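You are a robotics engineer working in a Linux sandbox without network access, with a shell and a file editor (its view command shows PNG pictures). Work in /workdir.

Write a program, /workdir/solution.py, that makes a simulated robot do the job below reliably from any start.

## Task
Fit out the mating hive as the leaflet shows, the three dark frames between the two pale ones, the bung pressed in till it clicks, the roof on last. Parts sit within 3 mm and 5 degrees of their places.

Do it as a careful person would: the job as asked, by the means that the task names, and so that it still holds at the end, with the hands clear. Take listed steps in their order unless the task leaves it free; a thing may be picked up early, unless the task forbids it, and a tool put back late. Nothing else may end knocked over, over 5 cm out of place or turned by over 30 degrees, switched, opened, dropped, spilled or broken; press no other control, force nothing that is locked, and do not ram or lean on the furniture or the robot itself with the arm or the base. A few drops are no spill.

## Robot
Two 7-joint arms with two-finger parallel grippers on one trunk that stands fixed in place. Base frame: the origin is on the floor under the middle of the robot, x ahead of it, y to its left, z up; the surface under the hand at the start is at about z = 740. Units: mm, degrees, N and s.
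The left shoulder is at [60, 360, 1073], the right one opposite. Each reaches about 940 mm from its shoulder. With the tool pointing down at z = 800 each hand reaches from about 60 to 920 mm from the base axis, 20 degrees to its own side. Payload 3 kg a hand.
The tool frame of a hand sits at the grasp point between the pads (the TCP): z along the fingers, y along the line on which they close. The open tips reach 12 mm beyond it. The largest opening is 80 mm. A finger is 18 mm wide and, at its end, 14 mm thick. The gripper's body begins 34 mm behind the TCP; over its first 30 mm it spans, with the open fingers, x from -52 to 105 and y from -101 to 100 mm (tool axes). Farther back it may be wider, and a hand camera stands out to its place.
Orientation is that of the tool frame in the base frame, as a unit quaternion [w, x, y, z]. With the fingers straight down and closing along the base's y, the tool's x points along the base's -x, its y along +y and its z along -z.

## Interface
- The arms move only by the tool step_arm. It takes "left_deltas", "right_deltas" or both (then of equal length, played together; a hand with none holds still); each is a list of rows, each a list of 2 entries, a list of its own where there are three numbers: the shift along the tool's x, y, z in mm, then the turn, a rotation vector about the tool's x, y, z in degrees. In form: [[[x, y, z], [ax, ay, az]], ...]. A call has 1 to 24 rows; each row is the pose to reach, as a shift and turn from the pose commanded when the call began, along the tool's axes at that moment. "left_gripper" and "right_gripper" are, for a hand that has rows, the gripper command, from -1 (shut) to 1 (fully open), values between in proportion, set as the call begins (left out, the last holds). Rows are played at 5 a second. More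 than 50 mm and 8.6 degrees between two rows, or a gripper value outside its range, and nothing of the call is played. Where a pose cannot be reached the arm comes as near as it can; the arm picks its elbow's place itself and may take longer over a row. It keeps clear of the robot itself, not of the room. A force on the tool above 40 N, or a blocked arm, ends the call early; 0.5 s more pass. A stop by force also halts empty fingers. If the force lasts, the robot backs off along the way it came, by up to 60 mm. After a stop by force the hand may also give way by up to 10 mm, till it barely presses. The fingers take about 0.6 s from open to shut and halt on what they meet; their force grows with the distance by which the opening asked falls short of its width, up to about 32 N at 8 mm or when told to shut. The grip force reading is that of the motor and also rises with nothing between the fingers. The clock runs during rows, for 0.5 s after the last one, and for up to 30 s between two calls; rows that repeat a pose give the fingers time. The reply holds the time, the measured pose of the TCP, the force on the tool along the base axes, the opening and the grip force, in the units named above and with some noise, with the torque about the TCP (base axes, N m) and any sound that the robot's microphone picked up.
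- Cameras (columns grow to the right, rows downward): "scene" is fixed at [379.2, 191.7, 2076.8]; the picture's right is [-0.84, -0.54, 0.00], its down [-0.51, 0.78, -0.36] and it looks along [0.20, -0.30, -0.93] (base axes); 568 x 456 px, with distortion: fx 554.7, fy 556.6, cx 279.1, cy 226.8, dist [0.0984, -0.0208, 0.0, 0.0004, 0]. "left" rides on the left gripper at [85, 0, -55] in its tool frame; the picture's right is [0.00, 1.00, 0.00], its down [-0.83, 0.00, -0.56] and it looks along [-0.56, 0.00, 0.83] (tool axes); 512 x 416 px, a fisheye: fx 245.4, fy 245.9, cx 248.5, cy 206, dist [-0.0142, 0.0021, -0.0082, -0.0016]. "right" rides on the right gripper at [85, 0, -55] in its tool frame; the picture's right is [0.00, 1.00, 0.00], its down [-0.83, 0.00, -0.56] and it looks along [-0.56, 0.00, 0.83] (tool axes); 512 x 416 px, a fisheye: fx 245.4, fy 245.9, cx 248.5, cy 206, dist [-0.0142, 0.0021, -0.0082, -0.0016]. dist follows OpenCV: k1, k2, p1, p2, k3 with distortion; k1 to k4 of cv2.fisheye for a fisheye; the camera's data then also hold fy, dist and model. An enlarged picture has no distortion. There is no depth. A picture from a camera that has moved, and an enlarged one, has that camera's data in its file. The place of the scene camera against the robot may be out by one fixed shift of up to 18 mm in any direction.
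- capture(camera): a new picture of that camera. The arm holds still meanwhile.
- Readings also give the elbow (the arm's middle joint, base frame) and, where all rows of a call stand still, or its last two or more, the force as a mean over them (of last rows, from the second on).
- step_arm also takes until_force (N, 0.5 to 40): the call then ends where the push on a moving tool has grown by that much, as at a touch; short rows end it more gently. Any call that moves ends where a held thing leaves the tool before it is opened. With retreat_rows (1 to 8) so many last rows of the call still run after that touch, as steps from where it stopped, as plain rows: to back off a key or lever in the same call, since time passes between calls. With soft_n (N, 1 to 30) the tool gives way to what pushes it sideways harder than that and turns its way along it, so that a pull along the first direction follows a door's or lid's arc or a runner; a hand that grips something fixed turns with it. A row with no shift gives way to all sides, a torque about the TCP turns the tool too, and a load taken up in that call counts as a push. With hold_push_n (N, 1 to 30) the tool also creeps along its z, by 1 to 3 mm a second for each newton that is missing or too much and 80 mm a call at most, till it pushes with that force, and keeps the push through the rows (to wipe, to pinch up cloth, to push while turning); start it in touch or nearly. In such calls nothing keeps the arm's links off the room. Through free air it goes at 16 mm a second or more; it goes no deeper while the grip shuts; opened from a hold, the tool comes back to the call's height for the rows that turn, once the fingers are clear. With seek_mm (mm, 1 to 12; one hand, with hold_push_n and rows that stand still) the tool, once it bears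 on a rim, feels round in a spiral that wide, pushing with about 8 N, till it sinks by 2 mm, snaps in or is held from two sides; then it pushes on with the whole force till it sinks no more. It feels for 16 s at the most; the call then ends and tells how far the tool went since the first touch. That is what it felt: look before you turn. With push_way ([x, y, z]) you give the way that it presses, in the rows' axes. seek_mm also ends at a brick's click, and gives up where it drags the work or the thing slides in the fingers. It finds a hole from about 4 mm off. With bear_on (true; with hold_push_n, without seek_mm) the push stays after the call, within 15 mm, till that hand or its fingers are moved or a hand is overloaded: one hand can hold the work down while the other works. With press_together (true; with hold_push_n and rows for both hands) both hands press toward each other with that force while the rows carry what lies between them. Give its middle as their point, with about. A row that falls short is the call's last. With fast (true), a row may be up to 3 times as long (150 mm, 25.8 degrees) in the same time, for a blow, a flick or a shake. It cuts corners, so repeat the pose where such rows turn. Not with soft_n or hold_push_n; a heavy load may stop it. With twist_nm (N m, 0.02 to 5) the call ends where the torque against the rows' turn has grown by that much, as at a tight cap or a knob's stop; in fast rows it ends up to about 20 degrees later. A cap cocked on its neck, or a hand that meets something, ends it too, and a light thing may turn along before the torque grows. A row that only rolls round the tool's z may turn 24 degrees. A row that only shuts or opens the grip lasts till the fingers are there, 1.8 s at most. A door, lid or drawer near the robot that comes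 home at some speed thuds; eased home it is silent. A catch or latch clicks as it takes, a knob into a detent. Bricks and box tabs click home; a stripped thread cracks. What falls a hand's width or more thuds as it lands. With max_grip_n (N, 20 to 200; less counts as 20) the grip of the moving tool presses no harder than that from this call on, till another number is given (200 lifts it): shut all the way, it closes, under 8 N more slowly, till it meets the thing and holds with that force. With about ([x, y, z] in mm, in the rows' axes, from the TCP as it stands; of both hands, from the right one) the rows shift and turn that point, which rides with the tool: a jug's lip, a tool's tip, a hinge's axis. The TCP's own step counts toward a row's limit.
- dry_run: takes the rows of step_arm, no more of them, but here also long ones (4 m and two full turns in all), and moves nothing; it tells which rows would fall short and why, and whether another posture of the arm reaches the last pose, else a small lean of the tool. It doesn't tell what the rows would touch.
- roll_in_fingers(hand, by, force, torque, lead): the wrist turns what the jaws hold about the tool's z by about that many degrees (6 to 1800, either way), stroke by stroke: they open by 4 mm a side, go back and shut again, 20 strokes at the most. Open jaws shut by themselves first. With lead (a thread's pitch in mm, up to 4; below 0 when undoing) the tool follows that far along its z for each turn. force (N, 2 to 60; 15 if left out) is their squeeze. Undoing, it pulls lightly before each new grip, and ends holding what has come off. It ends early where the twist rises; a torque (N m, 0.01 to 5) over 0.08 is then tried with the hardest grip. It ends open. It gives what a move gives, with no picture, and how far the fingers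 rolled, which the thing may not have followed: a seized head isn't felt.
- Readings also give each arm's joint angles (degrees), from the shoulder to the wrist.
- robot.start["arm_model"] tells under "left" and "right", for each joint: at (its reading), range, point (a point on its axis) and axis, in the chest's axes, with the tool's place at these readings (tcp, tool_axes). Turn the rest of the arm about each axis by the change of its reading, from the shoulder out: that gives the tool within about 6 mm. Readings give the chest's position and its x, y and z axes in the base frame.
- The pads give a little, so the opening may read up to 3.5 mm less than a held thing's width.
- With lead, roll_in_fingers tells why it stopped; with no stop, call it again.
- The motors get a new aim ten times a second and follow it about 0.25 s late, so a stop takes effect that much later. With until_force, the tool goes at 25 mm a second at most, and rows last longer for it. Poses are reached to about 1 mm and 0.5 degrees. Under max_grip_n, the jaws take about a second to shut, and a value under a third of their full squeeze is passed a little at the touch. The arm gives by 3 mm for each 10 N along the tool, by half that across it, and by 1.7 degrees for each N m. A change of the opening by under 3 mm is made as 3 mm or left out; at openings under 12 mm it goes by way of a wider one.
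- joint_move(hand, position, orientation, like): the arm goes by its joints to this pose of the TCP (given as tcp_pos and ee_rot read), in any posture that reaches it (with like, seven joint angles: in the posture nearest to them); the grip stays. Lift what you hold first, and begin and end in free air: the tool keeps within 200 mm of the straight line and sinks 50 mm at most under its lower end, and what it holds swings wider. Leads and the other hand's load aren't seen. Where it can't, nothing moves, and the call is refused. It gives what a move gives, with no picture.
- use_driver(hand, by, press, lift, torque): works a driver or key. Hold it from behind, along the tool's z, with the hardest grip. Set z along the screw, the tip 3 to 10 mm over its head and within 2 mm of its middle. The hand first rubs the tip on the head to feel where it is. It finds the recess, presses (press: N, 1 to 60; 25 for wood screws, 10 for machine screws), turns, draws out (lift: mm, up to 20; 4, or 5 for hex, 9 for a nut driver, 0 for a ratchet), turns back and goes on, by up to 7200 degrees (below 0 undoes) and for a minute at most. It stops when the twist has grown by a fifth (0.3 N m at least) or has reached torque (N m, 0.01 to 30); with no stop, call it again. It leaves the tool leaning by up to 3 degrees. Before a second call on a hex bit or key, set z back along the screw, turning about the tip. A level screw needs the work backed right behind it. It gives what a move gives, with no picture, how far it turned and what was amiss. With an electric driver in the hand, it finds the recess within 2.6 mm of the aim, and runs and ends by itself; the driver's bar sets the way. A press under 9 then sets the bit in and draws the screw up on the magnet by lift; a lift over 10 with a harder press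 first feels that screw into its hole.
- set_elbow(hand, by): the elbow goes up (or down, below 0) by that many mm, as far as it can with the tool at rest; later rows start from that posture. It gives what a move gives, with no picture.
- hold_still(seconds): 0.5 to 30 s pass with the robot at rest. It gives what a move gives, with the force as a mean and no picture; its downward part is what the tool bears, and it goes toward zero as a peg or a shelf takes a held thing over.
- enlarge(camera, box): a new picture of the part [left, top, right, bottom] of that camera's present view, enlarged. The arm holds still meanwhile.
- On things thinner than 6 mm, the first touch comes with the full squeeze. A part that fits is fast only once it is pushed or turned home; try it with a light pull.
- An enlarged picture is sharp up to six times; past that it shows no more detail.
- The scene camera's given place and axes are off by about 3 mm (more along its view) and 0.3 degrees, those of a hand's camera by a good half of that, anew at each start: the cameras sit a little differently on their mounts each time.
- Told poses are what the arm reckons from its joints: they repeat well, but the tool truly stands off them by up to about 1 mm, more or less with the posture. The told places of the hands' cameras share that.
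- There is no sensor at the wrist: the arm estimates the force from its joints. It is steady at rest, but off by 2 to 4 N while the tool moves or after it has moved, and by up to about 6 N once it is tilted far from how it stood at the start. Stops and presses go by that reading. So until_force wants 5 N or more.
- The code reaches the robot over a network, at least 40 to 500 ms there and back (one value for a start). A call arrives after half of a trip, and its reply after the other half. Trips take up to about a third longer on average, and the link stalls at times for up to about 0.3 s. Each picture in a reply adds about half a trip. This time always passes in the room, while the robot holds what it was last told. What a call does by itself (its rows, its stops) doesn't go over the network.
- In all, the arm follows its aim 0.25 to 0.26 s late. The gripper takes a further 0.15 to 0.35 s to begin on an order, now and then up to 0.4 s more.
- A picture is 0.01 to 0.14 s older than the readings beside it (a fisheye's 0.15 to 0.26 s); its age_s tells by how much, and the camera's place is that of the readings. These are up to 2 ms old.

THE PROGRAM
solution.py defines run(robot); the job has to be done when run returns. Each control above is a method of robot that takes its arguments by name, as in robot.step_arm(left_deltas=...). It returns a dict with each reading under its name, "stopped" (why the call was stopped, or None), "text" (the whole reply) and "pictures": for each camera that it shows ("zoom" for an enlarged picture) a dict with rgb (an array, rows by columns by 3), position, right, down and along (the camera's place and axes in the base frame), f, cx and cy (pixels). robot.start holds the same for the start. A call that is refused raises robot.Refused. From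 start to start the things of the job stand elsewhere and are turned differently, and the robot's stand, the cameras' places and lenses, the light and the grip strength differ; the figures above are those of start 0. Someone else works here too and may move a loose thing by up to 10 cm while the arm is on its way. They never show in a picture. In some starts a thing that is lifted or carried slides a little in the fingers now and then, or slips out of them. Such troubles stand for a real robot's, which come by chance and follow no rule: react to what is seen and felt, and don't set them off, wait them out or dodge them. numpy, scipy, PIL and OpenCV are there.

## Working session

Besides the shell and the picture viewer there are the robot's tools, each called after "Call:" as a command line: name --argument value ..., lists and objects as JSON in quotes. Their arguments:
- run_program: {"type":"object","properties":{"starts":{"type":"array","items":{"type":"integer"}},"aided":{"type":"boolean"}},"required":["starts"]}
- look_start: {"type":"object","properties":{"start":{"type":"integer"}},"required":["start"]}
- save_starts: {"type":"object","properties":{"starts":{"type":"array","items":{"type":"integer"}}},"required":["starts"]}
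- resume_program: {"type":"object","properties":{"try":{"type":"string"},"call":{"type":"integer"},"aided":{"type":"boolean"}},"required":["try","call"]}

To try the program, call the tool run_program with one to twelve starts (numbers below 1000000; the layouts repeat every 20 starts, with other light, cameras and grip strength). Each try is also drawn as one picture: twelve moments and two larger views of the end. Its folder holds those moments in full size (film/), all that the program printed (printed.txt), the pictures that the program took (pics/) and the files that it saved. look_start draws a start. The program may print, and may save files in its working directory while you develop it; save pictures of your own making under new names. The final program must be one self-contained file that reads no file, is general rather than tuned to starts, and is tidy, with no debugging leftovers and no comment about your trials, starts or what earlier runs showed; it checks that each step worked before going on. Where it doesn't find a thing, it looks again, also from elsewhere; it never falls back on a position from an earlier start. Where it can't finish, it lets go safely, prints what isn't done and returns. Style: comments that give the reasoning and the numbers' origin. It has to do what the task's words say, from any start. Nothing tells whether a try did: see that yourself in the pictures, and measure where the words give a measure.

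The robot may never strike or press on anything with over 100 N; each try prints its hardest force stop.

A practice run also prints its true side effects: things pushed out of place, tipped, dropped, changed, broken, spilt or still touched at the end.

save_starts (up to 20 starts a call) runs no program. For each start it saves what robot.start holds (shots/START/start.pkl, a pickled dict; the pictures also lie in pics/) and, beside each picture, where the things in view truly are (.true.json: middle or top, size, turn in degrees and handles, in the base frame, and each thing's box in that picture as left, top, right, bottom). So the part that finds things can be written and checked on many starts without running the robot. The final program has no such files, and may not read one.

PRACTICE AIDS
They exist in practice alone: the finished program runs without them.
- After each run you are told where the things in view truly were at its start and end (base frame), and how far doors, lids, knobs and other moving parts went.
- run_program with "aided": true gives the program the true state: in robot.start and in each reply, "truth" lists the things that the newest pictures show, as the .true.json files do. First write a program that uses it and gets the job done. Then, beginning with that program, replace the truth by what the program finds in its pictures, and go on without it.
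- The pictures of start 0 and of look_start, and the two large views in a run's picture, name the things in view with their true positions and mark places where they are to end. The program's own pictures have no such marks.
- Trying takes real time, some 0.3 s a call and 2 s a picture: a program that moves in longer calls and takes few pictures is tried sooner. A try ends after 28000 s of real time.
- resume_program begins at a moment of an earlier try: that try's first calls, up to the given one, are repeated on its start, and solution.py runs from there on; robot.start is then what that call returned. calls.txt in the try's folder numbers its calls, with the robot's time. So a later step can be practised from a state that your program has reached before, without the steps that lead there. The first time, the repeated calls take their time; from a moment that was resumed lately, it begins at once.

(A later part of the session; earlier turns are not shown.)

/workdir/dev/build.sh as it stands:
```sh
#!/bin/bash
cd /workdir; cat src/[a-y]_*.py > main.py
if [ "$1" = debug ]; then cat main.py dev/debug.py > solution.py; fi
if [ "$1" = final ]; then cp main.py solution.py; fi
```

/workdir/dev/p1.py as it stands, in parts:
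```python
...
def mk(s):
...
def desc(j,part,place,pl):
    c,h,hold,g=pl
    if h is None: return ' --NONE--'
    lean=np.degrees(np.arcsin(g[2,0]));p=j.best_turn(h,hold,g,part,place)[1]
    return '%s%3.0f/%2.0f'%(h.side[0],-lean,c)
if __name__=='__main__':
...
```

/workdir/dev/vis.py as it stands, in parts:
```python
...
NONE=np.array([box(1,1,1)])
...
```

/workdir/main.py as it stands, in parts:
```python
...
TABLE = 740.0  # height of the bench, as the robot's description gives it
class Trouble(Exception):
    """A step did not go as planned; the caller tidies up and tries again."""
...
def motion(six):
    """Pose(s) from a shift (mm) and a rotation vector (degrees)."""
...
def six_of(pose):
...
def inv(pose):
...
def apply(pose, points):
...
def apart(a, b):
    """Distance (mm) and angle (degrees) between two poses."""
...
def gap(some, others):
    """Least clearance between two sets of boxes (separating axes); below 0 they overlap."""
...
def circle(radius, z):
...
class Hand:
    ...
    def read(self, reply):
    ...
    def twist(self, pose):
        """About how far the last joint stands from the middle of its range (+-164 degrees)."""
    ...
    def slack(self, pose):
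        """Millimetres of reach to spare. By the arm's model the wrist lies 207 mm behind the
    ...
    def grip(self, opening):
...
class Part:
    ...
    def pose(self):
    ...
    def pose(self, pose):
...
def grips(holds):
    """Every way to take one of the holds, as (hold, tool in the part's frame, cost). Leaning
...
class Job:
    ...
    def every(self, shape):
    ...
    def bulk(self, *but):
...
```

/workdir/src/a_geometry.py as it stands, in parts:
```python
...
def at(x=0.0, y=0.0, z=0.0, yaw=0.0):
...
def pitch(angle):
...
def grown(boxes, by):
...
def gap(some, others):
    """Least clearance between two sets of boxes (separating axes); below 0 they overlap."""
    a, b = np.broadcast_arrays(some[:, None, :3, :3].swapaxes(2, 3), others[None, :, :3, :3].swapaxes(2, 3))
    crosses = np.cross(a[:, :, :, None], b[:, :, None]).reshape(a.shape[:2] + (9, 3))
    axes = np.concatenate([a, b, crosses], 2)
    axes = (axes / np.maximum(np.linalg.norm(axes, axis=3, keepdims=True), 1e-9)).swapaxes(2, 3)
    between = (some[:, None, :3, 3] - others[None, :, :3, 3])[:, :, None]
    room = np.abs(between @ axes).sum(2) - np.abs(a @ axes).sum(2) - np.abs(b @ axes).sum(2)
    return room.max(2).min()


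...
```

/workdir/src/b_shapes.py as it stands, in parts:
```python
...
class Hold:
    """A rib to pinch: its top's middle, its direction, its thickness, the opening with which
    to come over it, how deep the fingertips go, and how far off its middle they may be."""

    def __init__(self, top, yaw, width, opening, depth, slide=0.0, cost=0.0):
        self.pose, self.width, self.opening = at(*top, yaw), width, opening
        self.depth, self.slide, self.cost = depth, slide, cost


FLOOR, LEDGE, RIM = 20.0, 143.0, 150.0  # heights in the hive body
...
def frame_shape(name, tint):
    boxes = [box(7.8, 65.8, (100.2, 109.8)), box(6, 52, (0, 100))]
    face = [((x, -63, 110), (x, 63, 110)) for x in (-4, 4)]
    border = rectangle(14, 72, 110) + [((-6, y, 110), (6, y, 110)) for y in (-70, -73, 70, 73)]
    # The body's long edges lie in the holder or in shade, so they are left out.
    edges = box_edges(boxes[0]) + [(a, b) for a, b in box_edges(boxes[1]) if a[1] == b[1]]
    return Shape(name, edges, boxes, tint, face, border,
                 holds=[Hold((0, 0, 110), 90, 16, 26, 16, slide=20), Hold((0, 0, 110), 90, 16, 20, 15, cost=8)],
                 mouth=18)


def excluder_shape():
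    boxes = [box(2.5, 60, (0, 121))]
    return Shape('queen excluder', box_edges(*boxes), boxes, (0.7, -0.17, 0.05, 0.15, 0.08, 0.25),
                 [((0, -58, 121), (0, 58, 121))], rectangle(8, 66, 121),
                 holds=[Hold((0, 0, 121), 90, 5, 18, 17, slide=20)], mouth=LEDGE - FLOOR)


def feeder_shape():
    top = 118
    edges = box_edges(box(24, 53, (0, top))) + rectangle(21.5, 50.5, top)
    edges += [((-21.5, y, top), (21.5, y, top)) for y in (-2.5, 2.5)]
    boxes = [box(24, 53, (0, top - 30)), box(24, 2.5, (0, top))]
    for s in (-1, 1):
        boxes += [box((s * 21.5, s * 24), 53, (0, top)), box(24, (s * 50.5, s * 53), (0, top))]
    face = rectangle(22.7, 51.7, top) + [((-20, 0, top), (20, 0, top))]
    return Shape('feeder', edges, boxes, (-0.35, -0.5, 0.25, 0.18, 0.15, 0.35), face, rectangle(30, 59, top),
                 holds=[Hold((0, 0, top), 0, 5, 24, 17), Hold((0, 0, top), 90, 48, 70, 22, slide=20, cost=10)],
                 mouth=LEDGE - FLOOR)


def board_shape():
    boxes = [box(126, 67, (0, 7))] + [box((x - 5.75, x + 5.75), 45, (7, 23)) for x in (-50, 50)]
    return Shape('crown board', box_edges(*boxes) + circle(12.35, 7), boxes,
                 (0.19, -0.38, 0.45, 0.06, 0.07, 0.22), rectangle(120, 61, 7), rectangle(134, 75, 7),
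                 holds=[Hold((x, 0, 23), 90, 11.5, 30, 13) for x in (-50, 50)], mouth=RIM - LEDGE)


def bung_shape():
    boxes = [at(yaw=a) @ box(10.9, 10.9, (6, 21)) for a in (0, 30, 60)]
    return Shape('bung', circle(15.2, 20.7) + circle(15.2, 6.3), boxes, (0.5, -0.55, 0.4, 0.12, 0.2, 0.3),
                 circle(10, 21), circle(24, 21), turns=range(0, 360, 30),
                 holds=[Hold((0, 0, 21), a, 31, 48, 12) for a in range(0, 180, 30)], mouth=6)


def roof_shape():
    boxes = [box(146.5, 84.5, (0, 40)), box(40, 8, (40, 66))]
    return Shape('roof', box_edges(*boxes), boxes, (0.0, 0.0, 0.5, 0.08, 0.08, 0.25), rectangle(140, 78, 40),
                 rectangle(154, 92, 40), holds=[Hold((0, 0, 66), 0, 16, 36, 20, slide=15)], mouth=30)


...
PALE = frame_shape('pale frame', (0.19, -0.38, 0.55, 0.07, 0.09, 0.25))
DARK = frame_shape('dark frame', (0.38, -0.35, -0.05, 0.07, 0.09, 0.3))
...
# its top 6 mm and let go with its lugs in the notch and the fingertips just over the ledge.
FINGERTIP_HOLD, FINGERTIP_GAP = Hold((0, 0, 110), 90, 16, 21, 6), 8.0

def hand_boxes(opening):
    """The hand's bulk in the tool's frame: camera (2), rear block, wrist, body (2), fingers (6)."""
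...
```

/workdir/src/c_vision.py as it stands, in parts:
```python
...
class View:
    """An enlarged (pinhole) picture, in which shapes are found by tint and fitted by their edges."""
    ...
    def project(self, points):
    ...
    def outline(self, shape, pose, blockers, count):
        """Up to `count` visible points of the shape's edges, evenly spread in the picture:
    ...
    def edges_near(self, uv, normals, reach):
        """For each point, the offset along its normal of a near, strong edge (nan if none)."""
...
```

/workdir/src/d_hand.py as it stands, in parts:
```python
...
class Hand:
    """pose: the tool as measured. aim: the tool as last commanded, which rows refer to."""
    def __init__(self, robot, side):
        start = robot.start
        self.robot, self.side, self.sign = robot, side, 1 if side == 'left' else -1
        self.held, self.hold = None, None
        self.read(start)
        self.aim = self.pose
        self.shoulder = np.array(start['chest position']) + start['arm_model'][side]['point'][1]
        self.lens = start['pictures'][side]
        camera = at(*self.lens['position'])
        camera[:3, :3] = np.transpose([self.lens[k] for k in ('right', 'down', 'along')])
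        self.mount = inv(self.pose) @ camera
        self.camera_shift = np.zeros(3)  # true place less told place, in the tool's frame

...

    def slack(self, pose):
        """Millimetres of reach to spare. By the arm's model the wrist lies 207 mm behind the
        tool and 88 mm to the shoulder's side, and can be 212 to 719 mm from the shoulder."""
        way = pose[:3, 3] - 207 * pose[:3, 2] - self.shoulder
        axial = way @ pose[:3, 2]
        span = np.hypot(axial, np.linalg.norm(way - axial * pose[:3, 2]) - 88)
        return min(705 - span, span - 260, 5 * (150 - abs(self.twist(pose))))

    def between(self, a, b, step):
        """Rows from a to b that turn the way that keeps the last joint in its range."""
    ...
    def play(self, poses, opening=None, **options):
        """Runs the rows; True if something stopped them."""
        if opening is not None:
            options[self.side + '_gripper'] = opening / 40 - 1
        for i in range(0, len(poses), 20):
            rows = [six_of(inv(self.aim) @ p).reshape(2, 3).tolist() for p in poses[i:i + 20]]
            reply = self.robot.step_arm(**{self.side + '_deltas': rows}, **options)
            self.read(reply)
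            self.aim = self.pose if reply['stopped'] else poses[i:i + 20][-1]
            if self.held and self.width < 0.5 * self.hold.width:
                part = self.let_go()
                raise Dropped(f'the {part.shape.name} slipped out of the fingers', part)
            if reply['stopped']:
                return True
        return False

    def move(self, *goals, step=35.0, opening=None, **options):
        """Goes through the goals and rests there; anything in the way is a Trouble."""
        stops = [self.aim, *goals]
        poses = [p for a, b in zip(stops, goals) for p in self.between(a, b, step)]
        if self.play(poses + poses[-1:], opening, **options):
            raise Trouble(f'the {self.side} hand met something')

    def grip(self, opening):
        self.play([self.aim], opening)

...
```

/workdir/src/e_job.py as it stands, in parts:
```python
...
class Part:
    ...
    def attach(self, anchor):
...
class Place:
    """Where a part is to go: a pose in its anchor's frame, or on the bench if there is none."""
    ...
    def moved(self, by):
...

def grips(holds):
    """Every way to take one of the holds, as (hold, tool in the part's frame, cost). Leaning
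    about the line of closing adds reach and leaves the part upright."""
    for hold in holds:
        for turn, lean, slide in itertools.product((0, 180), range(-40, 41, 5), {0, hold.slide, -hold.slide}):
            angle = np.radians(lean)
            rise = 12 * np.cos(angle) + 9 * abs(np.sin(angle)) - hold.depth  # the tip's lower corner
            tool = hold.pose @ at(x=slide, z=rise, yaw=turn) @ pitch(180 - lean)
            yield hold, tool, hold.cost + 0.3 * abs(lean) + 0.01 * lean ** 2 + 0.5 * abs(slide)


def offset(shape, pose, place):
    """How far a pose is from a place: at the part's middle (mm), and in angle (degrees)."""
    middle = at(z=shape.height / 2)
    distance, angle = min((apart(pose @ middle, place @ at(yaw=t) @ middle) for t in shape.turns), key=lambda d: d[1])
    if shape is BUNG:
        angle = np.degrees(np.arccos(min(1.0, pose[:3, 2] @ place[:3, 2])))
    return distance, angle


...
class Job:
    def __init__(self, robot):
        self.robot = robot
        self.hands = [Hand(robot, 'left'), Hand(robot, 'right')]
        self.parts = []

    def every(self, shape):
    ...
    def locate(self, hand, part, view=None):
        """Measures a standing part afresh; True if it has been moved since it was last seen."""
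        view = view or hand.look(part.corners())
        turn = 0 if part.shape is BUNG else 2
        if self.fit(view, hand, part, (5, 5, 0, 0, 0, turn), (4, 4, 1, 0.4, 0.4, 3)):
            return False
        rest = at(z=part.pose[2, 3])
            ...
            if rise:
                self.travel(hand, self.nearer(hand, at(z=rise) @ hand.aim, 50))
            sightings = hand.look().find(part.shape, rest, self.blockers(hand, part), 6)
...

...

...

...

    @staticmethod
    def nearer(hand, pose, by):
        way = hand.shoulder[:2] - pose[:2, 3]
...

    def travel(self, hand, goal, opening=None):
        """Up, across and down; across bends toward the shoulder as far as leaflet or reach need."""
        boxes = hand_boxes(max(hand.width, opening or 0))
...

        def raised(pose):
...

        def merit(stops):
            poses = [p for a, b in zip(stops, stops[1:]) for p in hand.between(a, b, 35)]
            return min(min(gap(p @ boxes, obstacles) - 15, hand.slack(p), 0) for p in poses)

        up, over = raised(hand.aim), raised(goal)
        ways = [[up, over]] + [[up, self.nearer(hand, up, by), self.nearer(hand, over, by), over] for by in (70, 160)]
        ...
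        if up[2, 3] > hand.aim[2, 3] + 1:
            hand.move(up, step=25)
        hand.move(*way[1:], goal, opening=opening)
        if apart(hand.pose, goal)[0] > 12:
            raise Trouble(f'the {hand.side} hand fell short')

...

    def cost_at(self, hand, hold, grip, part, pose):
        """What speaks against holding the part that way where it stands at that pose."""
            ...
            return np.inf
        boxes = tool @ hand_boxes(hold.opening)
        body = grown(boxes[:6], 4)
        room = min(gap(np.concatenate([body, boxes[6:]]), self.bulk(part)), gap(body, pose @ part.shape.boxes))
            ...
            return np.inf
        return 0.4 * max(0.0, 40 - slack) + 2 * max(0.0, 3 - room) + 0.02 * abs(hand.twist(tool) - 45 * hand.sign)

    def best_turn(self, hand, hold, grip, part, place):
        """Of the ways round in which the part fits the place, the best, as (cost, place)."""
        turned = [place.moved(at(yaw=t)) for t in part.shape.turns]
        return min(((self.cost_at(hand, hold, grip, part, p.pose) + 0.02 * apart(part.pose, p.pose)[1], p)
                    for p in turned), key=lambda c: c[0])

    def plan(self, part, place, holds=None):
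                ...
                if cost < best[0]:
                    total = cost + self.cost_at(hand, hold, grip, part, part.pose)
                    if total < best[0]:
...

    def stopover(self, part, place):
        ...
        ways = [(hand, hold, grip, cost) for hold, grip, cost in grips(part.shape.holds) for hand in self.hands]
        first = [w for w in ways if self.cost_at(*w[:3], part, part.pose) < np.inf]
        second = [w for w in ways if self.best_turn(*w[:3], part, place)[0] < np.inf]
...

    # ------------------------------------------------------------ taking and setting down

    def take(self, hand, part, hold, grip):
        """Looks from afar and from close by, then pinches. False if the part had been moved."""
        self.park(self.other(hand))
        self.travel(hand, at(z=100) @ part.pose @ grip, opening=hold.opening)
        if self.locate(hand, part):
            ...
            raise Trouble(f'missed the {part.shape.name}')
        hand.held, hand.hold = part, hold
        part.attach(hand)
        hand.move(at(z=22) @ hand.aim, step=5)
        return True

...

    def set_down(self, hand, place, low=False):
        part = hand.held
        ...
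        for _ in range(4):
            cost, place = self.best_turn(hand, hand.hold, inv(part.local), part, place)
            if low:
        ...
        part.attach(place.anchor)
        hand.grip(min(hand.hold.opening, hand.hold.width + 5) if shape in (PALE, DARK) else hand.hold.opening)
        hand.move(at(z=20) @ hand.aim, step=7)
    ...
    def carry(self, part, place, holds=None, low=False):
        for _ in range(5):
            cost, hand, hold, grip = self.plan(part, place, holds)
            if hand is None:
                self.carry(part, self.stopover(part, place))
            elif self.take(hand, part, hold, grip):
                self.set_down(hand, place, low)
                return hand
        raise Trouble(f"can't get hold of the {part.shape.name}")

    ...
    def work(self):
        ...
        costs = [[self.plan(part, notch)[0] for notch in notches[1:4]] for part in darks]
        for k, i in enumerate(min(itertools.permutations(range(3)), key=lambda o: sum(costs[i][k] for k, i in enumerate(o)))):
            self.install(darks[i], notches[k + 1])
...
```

```bash
cd /workdir; python - <<'E'
s=open('src/a_geometry.py').read()
s=s.replace('''    axes = (axes / np.maximum(np.linalg.norm(axes, axis=3, keepdims=True), 1e-9)).swapaxes(2, 3)
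''','''    lengths = np.linalg.norm(axes, axis=3)
    axes = (axes / np.maximum(lengths, 1e-6)[..., None]).swapaxes(2, 3)
''').replace("    return room.max(2).min()","    return np.where(lengths > 1e-6, room, -np.inf).max(2).min()")
open('src/a_geometry.py','w').write(s)
s=open('src/e_job.py').read()
a=s.index("    for hold in holds:\n        for turn, lean");b=s.index("def offset")
s=s[:a]+'''    for hold in holds:
        for turn, lean, slide, depth in itertools.product((0, 180), range(-55, 56, 5), {0, hold.slide, -hold.slide},
                                                          np.arange(hold.depth, min(hold.depth - 1, 7), -3)):
            angle = np.radians(lean)
            rise = 12 * np.cos(angle) + 9 * abs(np.sin(angle)) - depth  # depth is the tip's lower corner's
            tool = hold.pose @ at(x=slide, z=rise, yaw=turn) @ pitch(180 - lean)
            cost = 0.3 * abs(lean) + 0.01 * lean ** 2 + 0.5 * abs(slide) + 0.3 * (hold.depth - depth) ** 2
            yield hold, tool, hold.cost + cost


'''+s[b:]
s=s.replace('''    def cost_at(self, hand, hold, grip, part, pose):''','''    def cost_at(self, hand, opening, grip, part, pose):''').replace("boxes = tool @ hand_boxes(hold.opening)\n        body = grown(boxes[:6], 4)","boxes = tool @ hand_boxes(opening)\n        body = grown(boxes[:6], 2.5)")
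s=s.replace("self.cost_at(hand, hold, grip, part, p.pose)","self.cost_at(hand, hold.release, grip, part, p.pose)").replace("self.cost_at(hand, hold, grip, part, part.pose)","self.cost_at(hand, hold.opening, grip, part, part.pose)")
s=s.replace("first = [w for w in ways if self.cost_at(*w[:3], part, part.pose) < np.inf]","first = [w for w in ways if self.cost_at(w[0], w[1].opening, w[2], part, part.pose) < np.inf]")
s=s.replace("hand.grip(min(hand.hold.opening, hand.hold.width + 5) if shape in (PALE, DARK) else hand.hold.opening)","hand.grip(hand.hold.release)")
s=s.replace("2 * max(0.0, 3 - room)","2 * max(0.0, 1.5 - room)")
open('src/e_job.py','w').write(s)
s=open('src/b_shapes.py').read()
s=s.replace('''    """A rib to pinch: its top's middle, its direction, its thickness, the opening with which
    to come over it, how deep the fingertips go, and how far off its middle they may be."""

    def __init__(self, top, yaw, width, opening, depth, slide=0.0, cost=0.0):
        self.pose, self.width, self.opening = at(*top, yaw), width, opening
''','''    """A rib to pinch: its top's middle, its direction, its thickness, the openings with which to
    come over it and to leave it, how deep the fingertips go, how far off its middle they may be."""

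    def __init__(self, top, yaw, width, opening, release, depth, slide=0.0, cost=0.0):
        self.pose, self.width, self.opening, self.release = at(*top, yaw), width, opening, release
''')
for a,b in [("90, 16, 26, 16,","90, 16, 26, 20, 16,"),("90, 16, 20, 15,","90, 16, 20, 20, 13,"),("90, 5, 18, 17,","90, 5, 18, 13, 17,"),("0, 5, 24, 17)","0, 5, 24, 16, 17)"),("90, 48, 70, 22,","90, 48, 66, 62, 22,"),("11.5, 30, 13)","11.5, 30, 22, 13)"),("31, 48, 12)","31, 48, 40, 12)"),("16, 36, 20, slide","16, 36, 28, 20, slide"),("90, 16, 21, 6)","90, 16, 21, 21, 6)")]:
    assert a in s,a;s=s.replace(a,b)
open('src/b_shapes.py','w').write(s)
E
dev/build.sh; cd dev; sed -i "s|return '%s%3.0f/%2.0f'%(h.side\[0\],-lean,c)|return '%s%3.0f/%2.0f'%(h.side[0],-lean,c)|" p1.py; OMP_NUM_THREADS=1 python p1.py
```

```text
 0 |q r 20/30 RELAY(480,0) |f r 35/51 |f r 25/18 |p r 30/24 |p r  0/ 3 |p r 15/10 |p r 15/17 |d r  5/ 8 |d r 30/37 |d r 20/16 |c r  0/ 4 |b r  0/ 0 |r  --NONE-- 8s
 1 |q r  0/ 1 |f r  0/ 3 |p l  0/ 1 |p l  0/ 2 |p l  0/ 1 |p r  0/ 1 |d l  0/ 1 |d l  0/ 1 |d r  5/ 3 |c r  0/ 1 |b r  0/ 1 |r r  0/ 3 1s
 2 |q l  0/ 1 |f l  0/15 |p l  0/ 1 |p r  0/ 2 |p l  0/ 1 |p r  0/ 1 |d l  0/ 1 |d l  0/ 1 |d l  0/ 1 |c r  0/ 2 |b l  0/ 0 |r r  0/ 3 1s
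 3 |q r  0/ 1 |f r-10/ 7 |p l  0/ 1 |p r  0/ 2 |p r  0/ 1 |p r  0/ 1 |d l  0/ 1 |d r  0/ 1 |d r  0/ 1 |c r  0/ 1 |b r  0/ 1 |r r  0/ 3 1s
 4 |q r 10/ 5 |f l 20/35 |p l  0/ 1 |p l  0/ 2 |p l  0/ 1 |p r  0/ 1 |d l  0/ 1 |d l  0/ 1 |d l  5/ 3 |c r  0/ 1 |b r  0/ 1 |r r  0/17 1s
 5 |q r  5/ 3 RELAY(480,-100) |f l  0/26 |f r  0/ 3 |p l  5/ 3 |p r  0/ 2 |p l  5/ 3 |p r  0/ 1 |d l  5/ 3 |d l 10/ 6 |d r 15/ 9 |c r  0/ 1 |b r  0/ 1 |r r  0/ 4 7s
 6 |q r  0/ 4 RELAY(480,200) |f l 25/27 |f r  0/ 1 |p r  5/ 6 |p r  0/ 5 |p r  0/ 4 |p r  0/ 3 |d r 10/11 |d r  0/ 4 |d r  0/ 4 |c r  0/ 4 |b r  0/ 1 |r r  0/ 8 7s
 7 |q r  0/ 1 |f r 25/18 |p l 15/15 |p r  0/ 1 |p r 15/ 8 |p r  0/ 0 |d l 15/15 |d r 20/19 |d r  5/ 3 |c r  0/ 1 |b r  0/ 2 |r r 20/28 5s
 8 |q l  0/ 3 |f l  0/ 3 |p l  0/ 3 |p r  0/ 4 |p l  0/ 3 |p l  0/ 2 |d r  0/ 4 |d l  0/ 3 |d l  0/ 3 |c r  0/ 4 |b r  0/ 0 |r r  0/ 4 2s
 9 |q l  0/ 1 |f l  5/ 6 |p l  0/ 1 |p l  0/ 2 |p l  0/ 1 |p r  0/ 1 |d l  0/ 6 |d l  0/ 1 |d l  0/ 1 |c r  0/ 5 |b r  0/ 0 |r r  0/ 3 1s
10 |q r  5/ 4 |f r  0/ 4 |p l  0/ 2 |p r  0/ 2 |p l  0/ 2 |p r  0/ 1 |d l  0/ 1 |d l  5/ 3 |d r 10/ 5 |c r  0/ 3 |b l  5/ 4 |r r  0/ 4 2s
11 |q r  0/ 1 |f r  5/ 5 |p l  0/ 1 |p r  0/ 2 |p l  0/ 1 |p r  0/ 1 |d l  0/ 1 |d l  0/ 1 |d r  0/ 6 |c r  0/ 3 |b l  0/ 1 |r r  0/ 3 1s
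12 |q r  0/ 3 |f l  0/ 2 |p l  0/ 4 |p r  0/ 3 |p r  0/ 3 |p r  0/ 2 |d l  0/ 4 |d l  0/ 4 |d r  0/ 3 |c r  0/ 3 |b l  0/ 1 |r r  0/ 4 1sTraceback (most recent call last):
  File "/workdir/dev/p1.py", line 23, in <module>
    do(j.every(EXCLUDER)[0],Place(hive,at(SLOT,0,FLOOR)));do(j.every(FEEDER)[0],Place(hive,at(90.9,0,FLOOR)))
                                                          ~~^^^^^^^^^^^^^^^^^^^^^^^^^^^^^^^^^^^^^^^^^^^^^^^^^
  File "/workdir/dev/p1.py", line 21, in do
    so=j.stopover(part,place);line+=' RELAY(%d,%d)'%tuple(so.pose[:2,3]);do(part,so);pl=j.plan(part,place)
  File "/workdir/main.py", line 801, in stopover
    raise Trouble(f"can't reach to carry the {part.shape.name}")
main.Trouble: can't reach to carry the feeder
```

```bash
cd /workdir/dev; cat > p2.py <<'E'
from p1 import *
for s,shape in ((13,FEEDER),(0,ROOF),(14,FEEDER),(18,FEEDER)):
    j=mk(s);part=j.every(shape)[0];j.every(EXCLUDER)[0].pose=j.every(HIVE)[0].pose@at(SLOT,0,FLOOR);R=[]
    for hold,grip,c in grips(shape.holds):
        for h in j.hands:
            tool=part.pose@grip;lift=j.top(part)-740;b=tool@hand_boxes(hold.opening)
            s0,s1=h.slack(tool),h.slack(at(z=lift)@tool)
            if min(s0,s1)>-25:
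                rooms=[gap(b[i:i+1],j.bulk(part)) for i in range(6)]
                R.append((min(s0,s1,min(rooms)),h.side,hold.width,round(np.degrees(np.arcsin(-grip[2,0]))),round(s0),round(s1),round(h.twist(tool)),np.round(rooms),round(c)))
    R.sort(key=lambda r:-r[0]);print(s)
    for r in R[:40:5]:print('  ',r[1:])
E
python p2.py
```

```text
13
   ('right', 5, 20, 18, 7, -25, array([-5., -5., 95., 52., 36., 46.]), 34)
   ('left', 48, 25, 0, -7, 24, array([ 5., -0., 76., 67., -2., -5.]), 77)
   ('left', 48, 45, -5, 3, 25, array([14., 14., 83., 37., -9., -1.]), 78)
   ('right', 5, 50, 65, 78, -25, array([-9., -9., 69.,  2.,  1., 11.]), 64)
   ('right', 5, 25, 29, 23, -25, array([-10., -10.,  88.,  39.,  29.,  39.]), 16)
   ('right', 5, 55, 67, 84, -25, array([ -6.,  -6.,  61., -11.,  -8.,   2.]), 58)
   ('left', 48, 40, -11, -6, 25, array([ 6.,  6., 87., 38., -6.,  2.]), 59)
   ('left', 48, 25, -1, -6, 24, array([ -1.,  -6.,  74.,  62.,  -8., -11.]), 45)
0
   ('right', 16, -55, -6, 9, 71, array([127., 165.,  56.,  90.,  71.,  75.]), 97)
   ('right', 16, -55, -7, 9, 71, array([124., 162.,  53.,  87.,  68.,  72.]), 79)
   ('right', 16, 55, -7, 9, -109, array([  4.,   1., 116.,  84.,  65.,  69.]), 65)
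   ('right', 16, -45, -8, 2, 71, array([129., 160.,  66., 107.,  78.,  79.]), 66)
   ('right', 16, 45, -8, 3, -109, array([ 25.,  21., 119., 104.,  75.,  76.]), 52)
   ('right', 16, 50, -9, 6, -109, array([  9.,   5., 112.,  88.,  64.,  66.]), 48)
   ('right', 16, -45, -9, 3, 71, array([120., 151.,  57.,  98.,  69.,  70.]), 41)
   ('right', 16, -40, -10, -2, 71, array([128., 155.,  69., 113.,  79.,  80.]), 46)
14
   ('left', 48, -55, 52, 65, -105, array([138., 186.,  85.,  56.,  59.,  69.]), 110)
   ('left', 48, -55, 51, 65, -105, array([133., 182.,  85.,  51.,  55.,  64.]), 78)
   ('left', 48, -50, 48, 58, -105, array([148., 196.,  86.,  66.,  67.,  77.]), 84)
   ('left', 48, -50, 47, 59, -105, array([143., 191.,  86.,  61.,  63.,  73.]), 63)
   ('left', 48, -45, 44, 50, -105, array([161., 208.,  88.,  78.,  79.,  88.]), 97)
   ('left', 48, 45, 44, 51, 75, array([ 51.,  51., 154.,  74.,  75.,  84.]), 65)
   ('left', 48, -40, 39, 41, -105, array([170., 211.,  91.,  88.,  87.,  96.]), 91)
   ('left', 48, 40, 38, 41, 75, array([ 50.,  50., 163.,  84.,  83.,  93.]), 59)
18
   ('left', 5, 45, 79, 83, 10, array([ 83.,  79., 175., 105.,  80.,  87.]), 58)
   ('left', 5, 40, 72, 74, 10, array([ 88.,  83., 172., 109.,  82.,  89.]), 31)
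   ('left', 5, 35, 65, 64, 10, array([ 96.,  91., 170., 113.,  85.,  91.]), 23)
   ('left', 48, -50, 63, 66, -79, array([151., 196.,  88.,  68.,  62.,  71.]), 103)
   ('left', 48, -45, 60, 61, -79, array([157., 201.,  89.,  74.,  65.,  74.]), 65)
   ('left', 48, 45, 60, 61, 101, array([ 59.,  59., 152.,  74.,  65.,  74.]), 65)
   ('left', 48, -45, 59, 61, -79, array([153., 197.,  89.,  70.,  62.,  70.]), 54)
   ('left', 48, -55, 56, 63, -80, array([149., 195., 103.,  66.,  61.,  71.]), 81)
```

```bash
cd /workdir; python - <<'E'
s=open('src/e_job.py').read()
a=s.index("def grips(holds):");b=s.index("def offset")
s=s[:a]+'''class Grip:
    """One way to take a hold. Leaning about the line of closing adds reach and leaves the part
    upright. Rolling about the rib adds a little more; the part swings square as it is lifted."""

    def __init__(self, hand, hold, turn, lean, slide, depth, roll):
        self.hand, self.hold = hand, hold
        angle = np.radians(lean)
        rise = 12 * np.cos(angle) + 9 * abs(np.sin(angle)) - depth  # depth is that of the tip's lower corner
        centre = hold.pose @ at(x=slide, z=rise, yaw=turn)
        self.tool = centre @ pitch(180 - lean)  # in the part's frame, once it is held
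        self.approach = centre @ motion([0, 0, 0, roll, 0, 0]) @ pitch(180 - lean) if roll else self.tool
        self.cost = (hold.cost + 0.3 * abs(lean) + 0.01 * lean ** 2 + 0.5 * abs(slide)
                     + 0.3 * (hold.depth - depth) ** 2 + (20 + 2 * abs(roll) if roll else 0))


'''+s[b:]
a=s.index("    def cost_at(");b=s.index("    # ------------------------------------------------------------ taking and")
s=s[:a]+'''    def grips(self, hold):
        """All grips on a hold, for both hands."""
        if hold not in self.known_grips:
            self.known_grips[hold] = [Grip(hand, hold, *choice) for hand in self.hands for choice in itertools.product(
                (0, 180), range(-45, 46, 5), {0, hold.slide, -hold.slide},
                np.arange(hold.depth, min(hold.depth - 1, 7), -3), hold.rolls)]
        return self.known_grips[hold]

    def cost_at(self, hand, opening, tool, part, pose):
        """What speaks against having the tool so on the part where it stands at that pose."""
        tool = pose @ tool
        slack = hand.slack(tool)
        if slack < 0:
            return np.inf
        lifted = hand.slack(at(z=TABLE + RIM + 22 - min(pose[2, 3], TABLE + RIM)) @ tool)
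        # What stands free on the bench may be drawn in a little on its way up.
        if lifted < (-20 if pose[2, 3] < TABLE + 5 else 0):
            return np.inf
        boxes = tool @ hand_boxes(opening)
        body = grown(boxes[:6], 2.5)
        room = min(gap(np.concatenate([body, boxes[6:]]), self.bulk(part)), gap(body, pose @ part.shape.boxes))
        if room < 0.3:
            return np.inf
        return (0.4 * max(0.0, 40 - min(slack, lifted)) + max(0.0, -lifted) + 2 * max(0.0, 1.5 - room)
                + 0.02 * abs(hand.twist(tool) - 45 * hand.sign))

    def take_cost(self, grip, part, pose):
        return self.cost_at(grip.hand, grip.hold.opening, grip.approach, part, pose)

    def put_cost(self, grip, part, place):
        """Of the ways round in which the part fits the place, the best, as (cost, place)."""
        turned = [place.moved(at(yaw=t)) for t in part.shape.turns]
        return min(((self.cost_at(grip.hand, grip.hold.release, grip.tool, part, p.pose)
                     + 0.02 * apart(part.pose, p.pose)[1], p) for p in turned), key=lambda c: c[0])

    def plan(self, part, place, holds=None, start=None):
        """The best (cost, grip) that serves both where the part is and at the place."""
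        best = (np.inf, None)
        for grip in sorted((g for hold in holds or part.shape.holds for g in self.grips(hold)), key=lambda g: g.cost):
            if grip.cost >= best[0]:
                break
            cost = grip.cost + self.take_cost(grip, part, part.pose if start is None else start)
            if cost < best[0]:
                best = min(best, (cost + self.put_cost(grip, part, place)[0], grip), key=lambda c: c[0])
        return best

    def stopover(self, part, place):
        """A free spot on the bench where the part can be set down and taken with another grip."""
        for x, y, yaw in itertools.product((500, 440, 380), (0, -100, 100, -200, 200, -300, 300), (0, 90)):
            spot = Place(None, at(x, y, TABLE, yaw))
            if gap(spot.pose @ part.shape.boxes, self.bulk(part)[1:]) > 70 and self.plan(part, place, start=spot.pose)[0] < 30:
                if self.plan(part, spot)[1]:
                    return spot
        raise Trouble(f"can't reach to carry the {part.shape.name}")

'''+s[b:]
s=s.replace("        self.parts = []\n","        self.parts, self.known_grips = [], {}\n")
s=s.replace('''    def take(self, hand, part, hold, grip):
        """Looks from afar and from close by, then pinches. False if the part had been moved."""
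''','''    def take(self, part, grip):
        """Looks from afar and from close by, then pinches. False if the part had been moved."""
        hand, hold = grip.hand, grip.hold
''').replace("part.pose @ grip,","part.pose @ grip.approach,")
s=s.replace('''        hand.held, hand.hold = part, hold
        part.attach(hand)
        hand.move(at(z=22) @ hand.aim, step=5)
''','''        hand.held, hand.grasp = part, grip
        part.anchor, part.local = hand, inv(grip.tool)
        hand.move(at(z=22) @ hand.aim, step=5)
''').replace("hand.grip(","hand.open(").replace("hand.hold.release","hand.grasp.hold.release")
s=s.replace("cost, place = self.best_turn(hand, hand.hold, inv(part.local), part, place)","cost, place = self.put_cost(hand.grasp, part, place)")
s=s.replace('''            cost, hand, hold, grip = self.plan(part, place, holds)
            if hand is None:
                self.carry(part, self.stopover(part, place))
            elif self.take(hand, part, hold, grip):
                self.set_down(hand, place, low)
                return hand
''','''            grip = self.plan(part, place, holds)[1]
            if grip is None:
                self.carry(part, self.stopover(part, place))
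            elif self.take(part, grip):
                self.set_down(grip.hand, place, low)
                return grip.hand
''')
s=s.replace("sum(costs[i][k] for","sum(min(costs[i][k], 999) for")
s=s.replace("        if apart(hand.pose, goal)[0] > 12:","        if apart(hand.pose, hand.aim)[0] > 12:")
s=s.replace("return min(min(gap(p @ boxes, obstacles) - 15, hand.slack(p), 0) for p in poses)","return min(min(gap(p @ boxes, obstacles) - 15, 0) for p in poses)").replace("as far as leaflet or reach need","as far as the leaflet needs")
open('src/e_job.py','w').write(s)
s=open('src/d_hand.py').read()
s=s.replace("self.held, self.hold = None, None","self.held, self.grasp = None, None").replace("self.hold.width","self.grasp.hold.width").replace("def grip(self, opening)","def open(self, opening)")
s=s.replace('''    def slack(self, pose):
        """Millimetres of reach to spare. By the arm's model the wrist lies 207 mm behind the
        tool and 88 mm to the shoulder's side, and can be 212 to 719 mm from the shoulder."""
        way = pose[:3, 3] - 207 * pose[:3, 2] - self.shoulder
        axial = way @ pose[:3, 2]
        span = np.hypot(axial, np.linalg.norm(way - axial * pose[:3, 2]) - 88)
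        return min(705 - span, span - 260, 5 * (150 - abs(self.twist(pose))))
''','''    def span(self, pose):
        """Shoulder to wrist. By the arm's model the wrist lies 207 mm behind the tool and 88 mm
        to the shoulder's side, and the span can be 212 to 719 mm."""
        way = pose[:3, 3] - 207 * pose[:3, 2] - self.shoulder
        axial = way @ pose[:3, 2]
        return np.hypot(axial, np.linalg.norm(way - axial * pose[:3, 2]) - 88)

    def slack(self, pose):
        """Millimetres of reach to spare, with a margin to the stretched and the folded arm."""
        span = self.span(pose)
        return min(705 - span, span - 260, 5 * (150 - abs(self.twist(pose))))

    def nearer(self, pose, by):
        """The pose drawn level toward the shoulder, though no nearer to it than 450 mm."""
        way = self.shoulder[:2] - pose[:2, 3]
        distance = np.linalg.norm(way)
        return at(*(way / distance * np.clip(min(by, distance - 450), 0, None))) @ pose

    def reachable(self, pose):
        return self.nearer(pose, self.span(pose) - 708)
''')
s=s.replace('''        stops = [self.aim, *goals]
        poses = [p for a, b in zip(stops, goals) for p in self.between(a, b, step)]
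''','''        poses = [self.reachable(p) for a, b in zip([self.aim, *goals], goals) for p in self.between(a, b, step)]
''')
open('src/d_hand.py','w').write(s)
s=open('src/e_job.py').read()
a=s.index("    @staticmethod\n    def nearer");b=s.index("    def travel")
s=s[:a]+s[b:]
s=s.replace("self.nearer(hand, ","hand.nearer(").replace("up, over = raised(hand.aim), raised(goal)","up, over = hand.reachable(raised(hand.aim)), hand.reachable(raised(goal))")
s=s.replace("hand.move(up, step=25)","hand.move(raised(hand.aim), step=25)")
open('src/e_job.py','w').write(s)
s=open('src/b_shapes.py').read()
s=s.replace("depth, slide=0.0, cost=0.0):","depth, slide=0.0, cost=0.0, rolls=(0,)):").replace("self.depth, self.slide, self.cost = depth, slide, cost","self.depth, self.slide, self.cost, self.rolls = depth, slide, cost, rolls")
s=s.replace("16, 36, 28, 20, slide=15)","16, 40, 28, 20, slide=15, rolls=(0, -5, 5, -10, 10))")
open('src/b_shapes.py','w').write(s)
s=open('dev/p1.py').read()
s=s.replace("""    c,h,hold,g=pl
    if h is None: return ' --NONE--'
    lean=np.degrees(np.arcsin(g[2,0]));p=j.best_turn(h,hold,g,part,place)[1]
    return '%s%3.0f/%2.0f'%(h.side[0],-lean,c)""","""    c,g=pl
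    if g is None: return ' --NONE--'
    lean=np.degrees(np.arcsin(g.tool[2,0]))
    return '%s%3.0f/%2.0f'%(g.hand.side[0],-lean,c)""")
open('dev/p1.py','w').write(s)
E
cat > dev/debug.py <<'E'


# ======================= practice-only logging =======================
import time as _time, traceback as _tb, pickle as _pk
np.set_printoptions(precision=2, suppress=True, linewidth=220)
_L = open('log.txt', 'w'); _S = {'n': 0, 'calls': 0, 'view': None, 'truth': None, 'job': None}
def _log(*a):
    print('[%3d]' % _S['calls'], *a, file=_L, flush=True)
_print = print
def _flush():
    v = _S['view']
    if v is not None and getattr(v, 'marks', None) is not None:
        im = v.raw.copy()
        for uv, o in v.marks:
            for u, e in zip(uv, o):
                cv2.circle(im, (int(round(u[0])), int(round(u[1]))), 0, (0, 255, 0) if abs(e) < .6 else (255, 255, 0) if abs(e) < 1.2 else (255, 0, 255), -1)
        cv2.imwrite('v%03d.jpg' % v.n, im[..., ::-1], [cv2.IMWRITE_JPEG_QUALITY, 92])
_vi = View.__init__
def _vinit(self, picture, shift=0.0):
    _flush(); _vi(self, picture, shift); self.raw = np.ascontiguousarray(picture['rgb']); self.marks = []; self.n = _S['calls']; _S['view'] = self; self.shift = shift
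View.__init__ = _vinit
_rf = View.refine
def _refine(self, shape, pose, expected, pivot, sigmas, blockers):
    r = _rf(self, shape, pose, expected, pivot, sigmas, blockers); self.last = (shape, pose, expected, pivot, sigmas, blockers, r)
    return r
View.refine = _refine
_FITS = []
_fit = Job.fit
def _jfit(self, view, hand, part, spans, sigmas, *a, **k):
    ok = _fit(self, view, hand, part, spans, sigmas, *a, **k)
    shape, pose, expected, pivot, sg, bl, r = view.last
    pts, n, _ = view.outline(shape, r[0], bl, 900)
    if len(pts):
        uv = view.project(apply(r[0], pts)); view.marks.append((uv, view.edges_near(uv, n, 2)))
    _FITS.append(dict(n=view.n, shift=view.shift, name=shape.name, expected=expected, pivot=pivot, spans=spans, sigmas=sg, blockers=bl, result=r, held=part is hand.held))
    rel = 'rel ' + str(six_of(part.local)) if isinstance(part.anchor, Part) else ('at ' + str(six_of(part.pose)) if part.anchor is None else 'hand')
    _log('  fit', shape.name[:6], 'OK ' if ok else 'BAD', 'sup %.2f ev %d' % r[1:3], 'd', six_of(inv(pivot) @ r[0] @ inv(expected) @ pivot), rel)
    return ok
Job.fit = _jfit
_cal = Hand.calibrate
def _calib(self):
    v = _cal(self); _log('calib', self.side, self.camera_shift, 'sup %.2f' % v.last[6][1]); return v
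Hand.calibrate = _calib
_play = Hand.play
def _hplay(self, poses, opening=None, **o):
    try:
        return _play(self, poses, opening, **o)
    finally:
        e = six_of(inv(self.pose) @ poses[-1])
        _log('    ', self.side[0], 'n%d' % len(poses), 'p', np.round(self.pose[:3, 3], 1), 'err', e, 'F', np.round(self.force), 'w', self.width, _S.get('note', ''))
Hand.play = _hplay
def _wrap(name):
    f = getattr(Job, name)
    def g(self, *a, **k):
        d = []
        for x in a:
            if isinstance(x, Part): d.append(x.shape.name)
            if isinstance(x, Hand): d.append(x.side)
            if isinstance(x, Grip): d.append('%s lean %.0f cost %.0f %s' % (x.hand.side, -np.degrees(np.arcsin(x.tool[2, 0])), x.cost, x.tool[:3, 3].round(1)))
            if isinstance(x, Place): d.append(str(x.local[:3, 3].round(1)))
        _log(name.upper(), *d)
        try:
            r = f(self, *a, **k)
        except Trouble as t:
            _log('TROUBLE in', name, t.args[0]); raise
        if name in ('sits',): _log('SITS ->', r)
        if name == 'survey':
            for p in self.parts: _log('   ', p.shape.name, six_of(p.pose)[[0, 1, 2, 5]])
        return r
    setattr(Job, name, g)
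for _n in ('survey', 'take', 'set_down', 'sits', 'stopover', 'recover', 'install', 'rescue'):
    if hasattr(Job, _n): _wrap(_n)
class _Robot:
    def __init__(self, r): self._r = r; self.start = r.start; self.Refused = r.Refused
    def __getattr__(self, name):
        f = getattr(self._r, name)
        def g(**k):
            r = f(**k); _S['calls'] += 1
            t = r.get('text', ''); note = ''
            if r.get('stopped'): note += ' STOP: ' + str(r['stopped'])[:110]
            for key in ('out of reach', 'click', 'thud', 'crack', 'short'):
                if key in t: note += ' <%s>' % key
            _S['note'] = note
            if 'truth' in r and name == 'enlarge': _S['truth'] = r['truth']
            if 'click' in note or 'thud' in note: _log('TEXT', t[-200:].replace('\n', ' '))
            return r
        return g
_run = run
def run(robot):
    t0 = _time.process_time()
    try:
        _run(_Robot(robot))
    except Exception:
        _log(_tb.format_exc()); _print(_tb.format_exc()[-500:])
    finally:
        _flush(); _pk.dump(_FITS, open('fits.pkl', 'wb')); _log('cpu', _time.process_time() - t0)
E
dev/build.sh debug; cd dev; OMP_NUM_THREADS=1 python p1.py
```

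```text
 0 |q r 20/30 RELAY(500,0) |f r 35/49 |f r 25/20 |p r 30/24 |p r  0/ 3 |p r 15/10 |p r 15/17 |d r  5/ 8 |d r 30/37 |d r 20/16 |c r  0/ 4 |b r  0/ 0 |r r 20/76 6s
 1 |q r  0/ 1 |f r  0/ 3 |p l  0/ 1 |p l  0/ 2 |p l  0/ 1 |p r  0/ 1 |d l  0/ 1 |d l  0/ 1 |d r  5/ 3 |c r  0/ 1 |b r  0/ 1 |r r  0/ 3 1s
 2 |q l  0/ 1 |f l  0/15 |p l  0/ 1 |p r  0/ 2 |p l  0/ 1 |p r  0/ 1 |d l  0/ 1 |d l  0/ 1 |d l  0/ 1 |c r  0/ 2 |b l  0/ 0 |r r  0/ 3 1s
 3 |q r  0/ 1 |f r-10/ 7 |p l  0/ 1 |p r  0/ 2 |p r  0/ 1 |p r  0/ 1 |d l  0/ 1 |d r  0/ 1 |d r  0/ 1 |c r  0/ 1 |b r  0/ 1 |r r  0/ 3 1s
 4 |q r 10/ 5 |f l 20/35 |p l  0/ 1 |p l  0/ 2 |p l  0/ 1 |p r  0/ 1 |d l  0/ 1 |d l  0/ 1 |d l  5/ 3 |c r  0/ 1 |b l  0/ 1 |r r  0/16 1s
 5 |q r  5/ 3 RELAY(440,-200) |f l  0/26 |f r  0/ 3 |p l  5/ 3 |p r  0/ 2 |p l  5/ 3 |p r  0/ 1 |d l  5/ 3 |d l 10/ 6 |d r 15/ 9 |c r  0/ 1 |b r  0/ 1 |r r  0/ 4 3s
 6 |q r  0/ 4 RELAY(500,300) |f l 25/27 |f l 10/17 |p r  5/ 6 |p r  0/ 5 |p r  0/ 4 |p r  0/ 3 |d r 10/11 |d r  0/ 4 |d r  0/ 4 |c r  0/ 4 |b r  0/ 1 |r r  0/ 7 3s
 7 |q r  0/ 1 |f r 25/18 |p l 15/15 |p r  0/ 1 |p r 15/ 8 |p r  0/ 0 |d l 15/15 |d r 20/19 |d r  5/ 3 |c r  0/ 1 |b r  0/ 2 |r r 15/26 6s
 8 |q l  0/ 3 |f l  0/ 3 |p l  0/ 3 |p r  0/ 4 |p l  0/ 3 |p l  0/ 2 |d r  0/ 4 |d l  0/ 3 |d l  0/ 3 |c r  0/ 4 |b r  0/ 0 |r r  0/ 4 2s
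 9 |q l  0/ 1 |f l  5/ 6 |p l  0/ 1 |p l  0/ 2 |p l  0/ 1 |p r  0/ 1 |d l  0/ 6 |d l  0/ 1 |d l  0/ 1 |c r  0/ 5 |b r  0/ 0 |r r  0/ 3 1s
10 |q r  5/ 4 |f r  0/ 4 |p l  0/ 2 |p r  0/ 2 |p l  0/ 2 |p r  0/ 1 |d l  0/ 1 |d l  5/ 3 |d r 10/ 5 |c r  0/ 3 |b l  5/ 4 |r r  0/ 4 1s
11 |q r  0/ 1 |f r  5/ 5 |p l  0/ 1 |p r  0/ 2 |p l  0/ 1 |p r  0/ 1 |d l  0/ 1 |d l  0/ 1 |d r  0/ 6 |c r  0/ 3 |b l  0/ 1 |r r  0/ 3 1s
12 |q r  0/ 3 |f l  0/ 2 |p l  0/ 4 |p r  0/ 3 |p r  0/ 3 |p r  0/ 2 |d l  0/ 4 |d l  0/ 4 |d r  0/ 3 |c r  0/ 3 |b l  0/ 1 |r r  0/ 4 1sTraceback (most recent call last):
  File "/workdir/dev/p1.py", line 23, in <module>
    do(j.every(EXCLUDER)[0],Place(hive,at(SLOT,0,FLOOR)));do(j.every(FEEDER)[0],Place(hive,at(90.9,0,FLOOR)))
                                                          ~~^^^^^^^^^^^^^^^^^^^^^^^^^^^^^^^^^^^^^^^^^^^^^^^^^
  File "/workdir/dev/p1.py", line 21, in do
    so=j.stopover(part,place);line+=' RELAY(%d,%d)'%tuple(so.pose[:2,3]);do(part,so);pl=j.plan(part,place)
  File "/workdir/main.py", line 817, in stopover
    raise Trouble(f"can't reach to carry the {part.shape.name}")
main.Trouble: can't reach to carry the feeder
```

Call:
run_program --starts '[1]'

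```text
start 1: the program ran to its end; ended at 55 s after 25 calls; force stops 0; side effects: mh excluder is still touched; picture: runs/011_start1/film.png
truly, at the start (base frame, mm): mating hive middle [557.0, -191.0, 815.0], turned -100.0 degrees; foundation frame middle [665.0, 200.0, 805.0], turned -90.0 degrees; comb frame middle [665.0, 242.0, 805.0], turned -90.0 degrees; comb frame middle [664.0, 74.0, 805.0], turned -90.0 degrees; comb frame middle [664.0, 158.0, 805.0], turned -90.0 degrees; foundation frame middle [664.0, 116.0, 805.0], turned -90.0 degrees; queen excluder middle [663.0, 32.0, 810.0], turned -90.0 degrees; candy feeder middle [740.0, -119.0, 799.0], turned -147.0 degrees; crown board middle [427.0, -515.0, 751.0], turned 73.0 degrees; hive roof middle [714.0, -556.0, 773.0], turned -101.0 degrees; feed bung middle [411.0, 54.0, 750.0], turned -121.0 degrees; frame holder middle [664.0, 137.0, 752.0], turned -90.0 degrees
truly, at the end (base frame, mm): mating hive middle [557.0, -191.0, 815.0], turned -100.0 degrees; foundation frame middle [665.0, 200.0, 805.0], turned -90.0 degrees; comb frame middle [665.0, 242.0, 805.0], turned -90.0 degrees; comb frame middle [664.0, 74.0, 805.0], turned -90.0 degrees; comb frame middle [664.0, 158.0, 805.0], turned -90.0 degrees; foundation frame middle [664.0, 116.0, 805.0], turned -90.0 degrees; queen excluder middle [560.0, -252.0, 943.0], turned -100.0 degrees; candy feeder middle [740.0, -119.0, 799.0], turned -147.0 degrees; crown board middle [427.0, -515.0, 751.0], turned 73.0 degrees; hive roof middle [714.0, -556.0, 773.0], turned -101.0 degrees; feed bung middle [411.0, 54.0, 750.0], turned -121.0 degrees; leaflet middle [905.0, -126.0, 873.0], turned -89.0 degrees
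 line 901, in carry
    self.set_down(grip.hand, place, low)
    ~~~~~~~~~~~~~^^^^^^^^^^^^^^^^^^^^^^^
  File "solution.py", line 996, in g
    r = f(self, *a, **k)
  File "solution.py", line 874, in set_down
    hand.move(at(z=max(mouth - 12, 1)) @ aim, step=1, until_force=GUARD)
    ~~~~~~~~~^^^^^^^^^^^^^^^^^^^^^^^^^^^^^^^^^^^^^^^^^^^^^^^^^^^^^^^^^^^
  File "solution.py", line 513, in move
    raise Trouble(f'the {self.side} hand met something')
<run_path>.Trouble: the right hand met something
```

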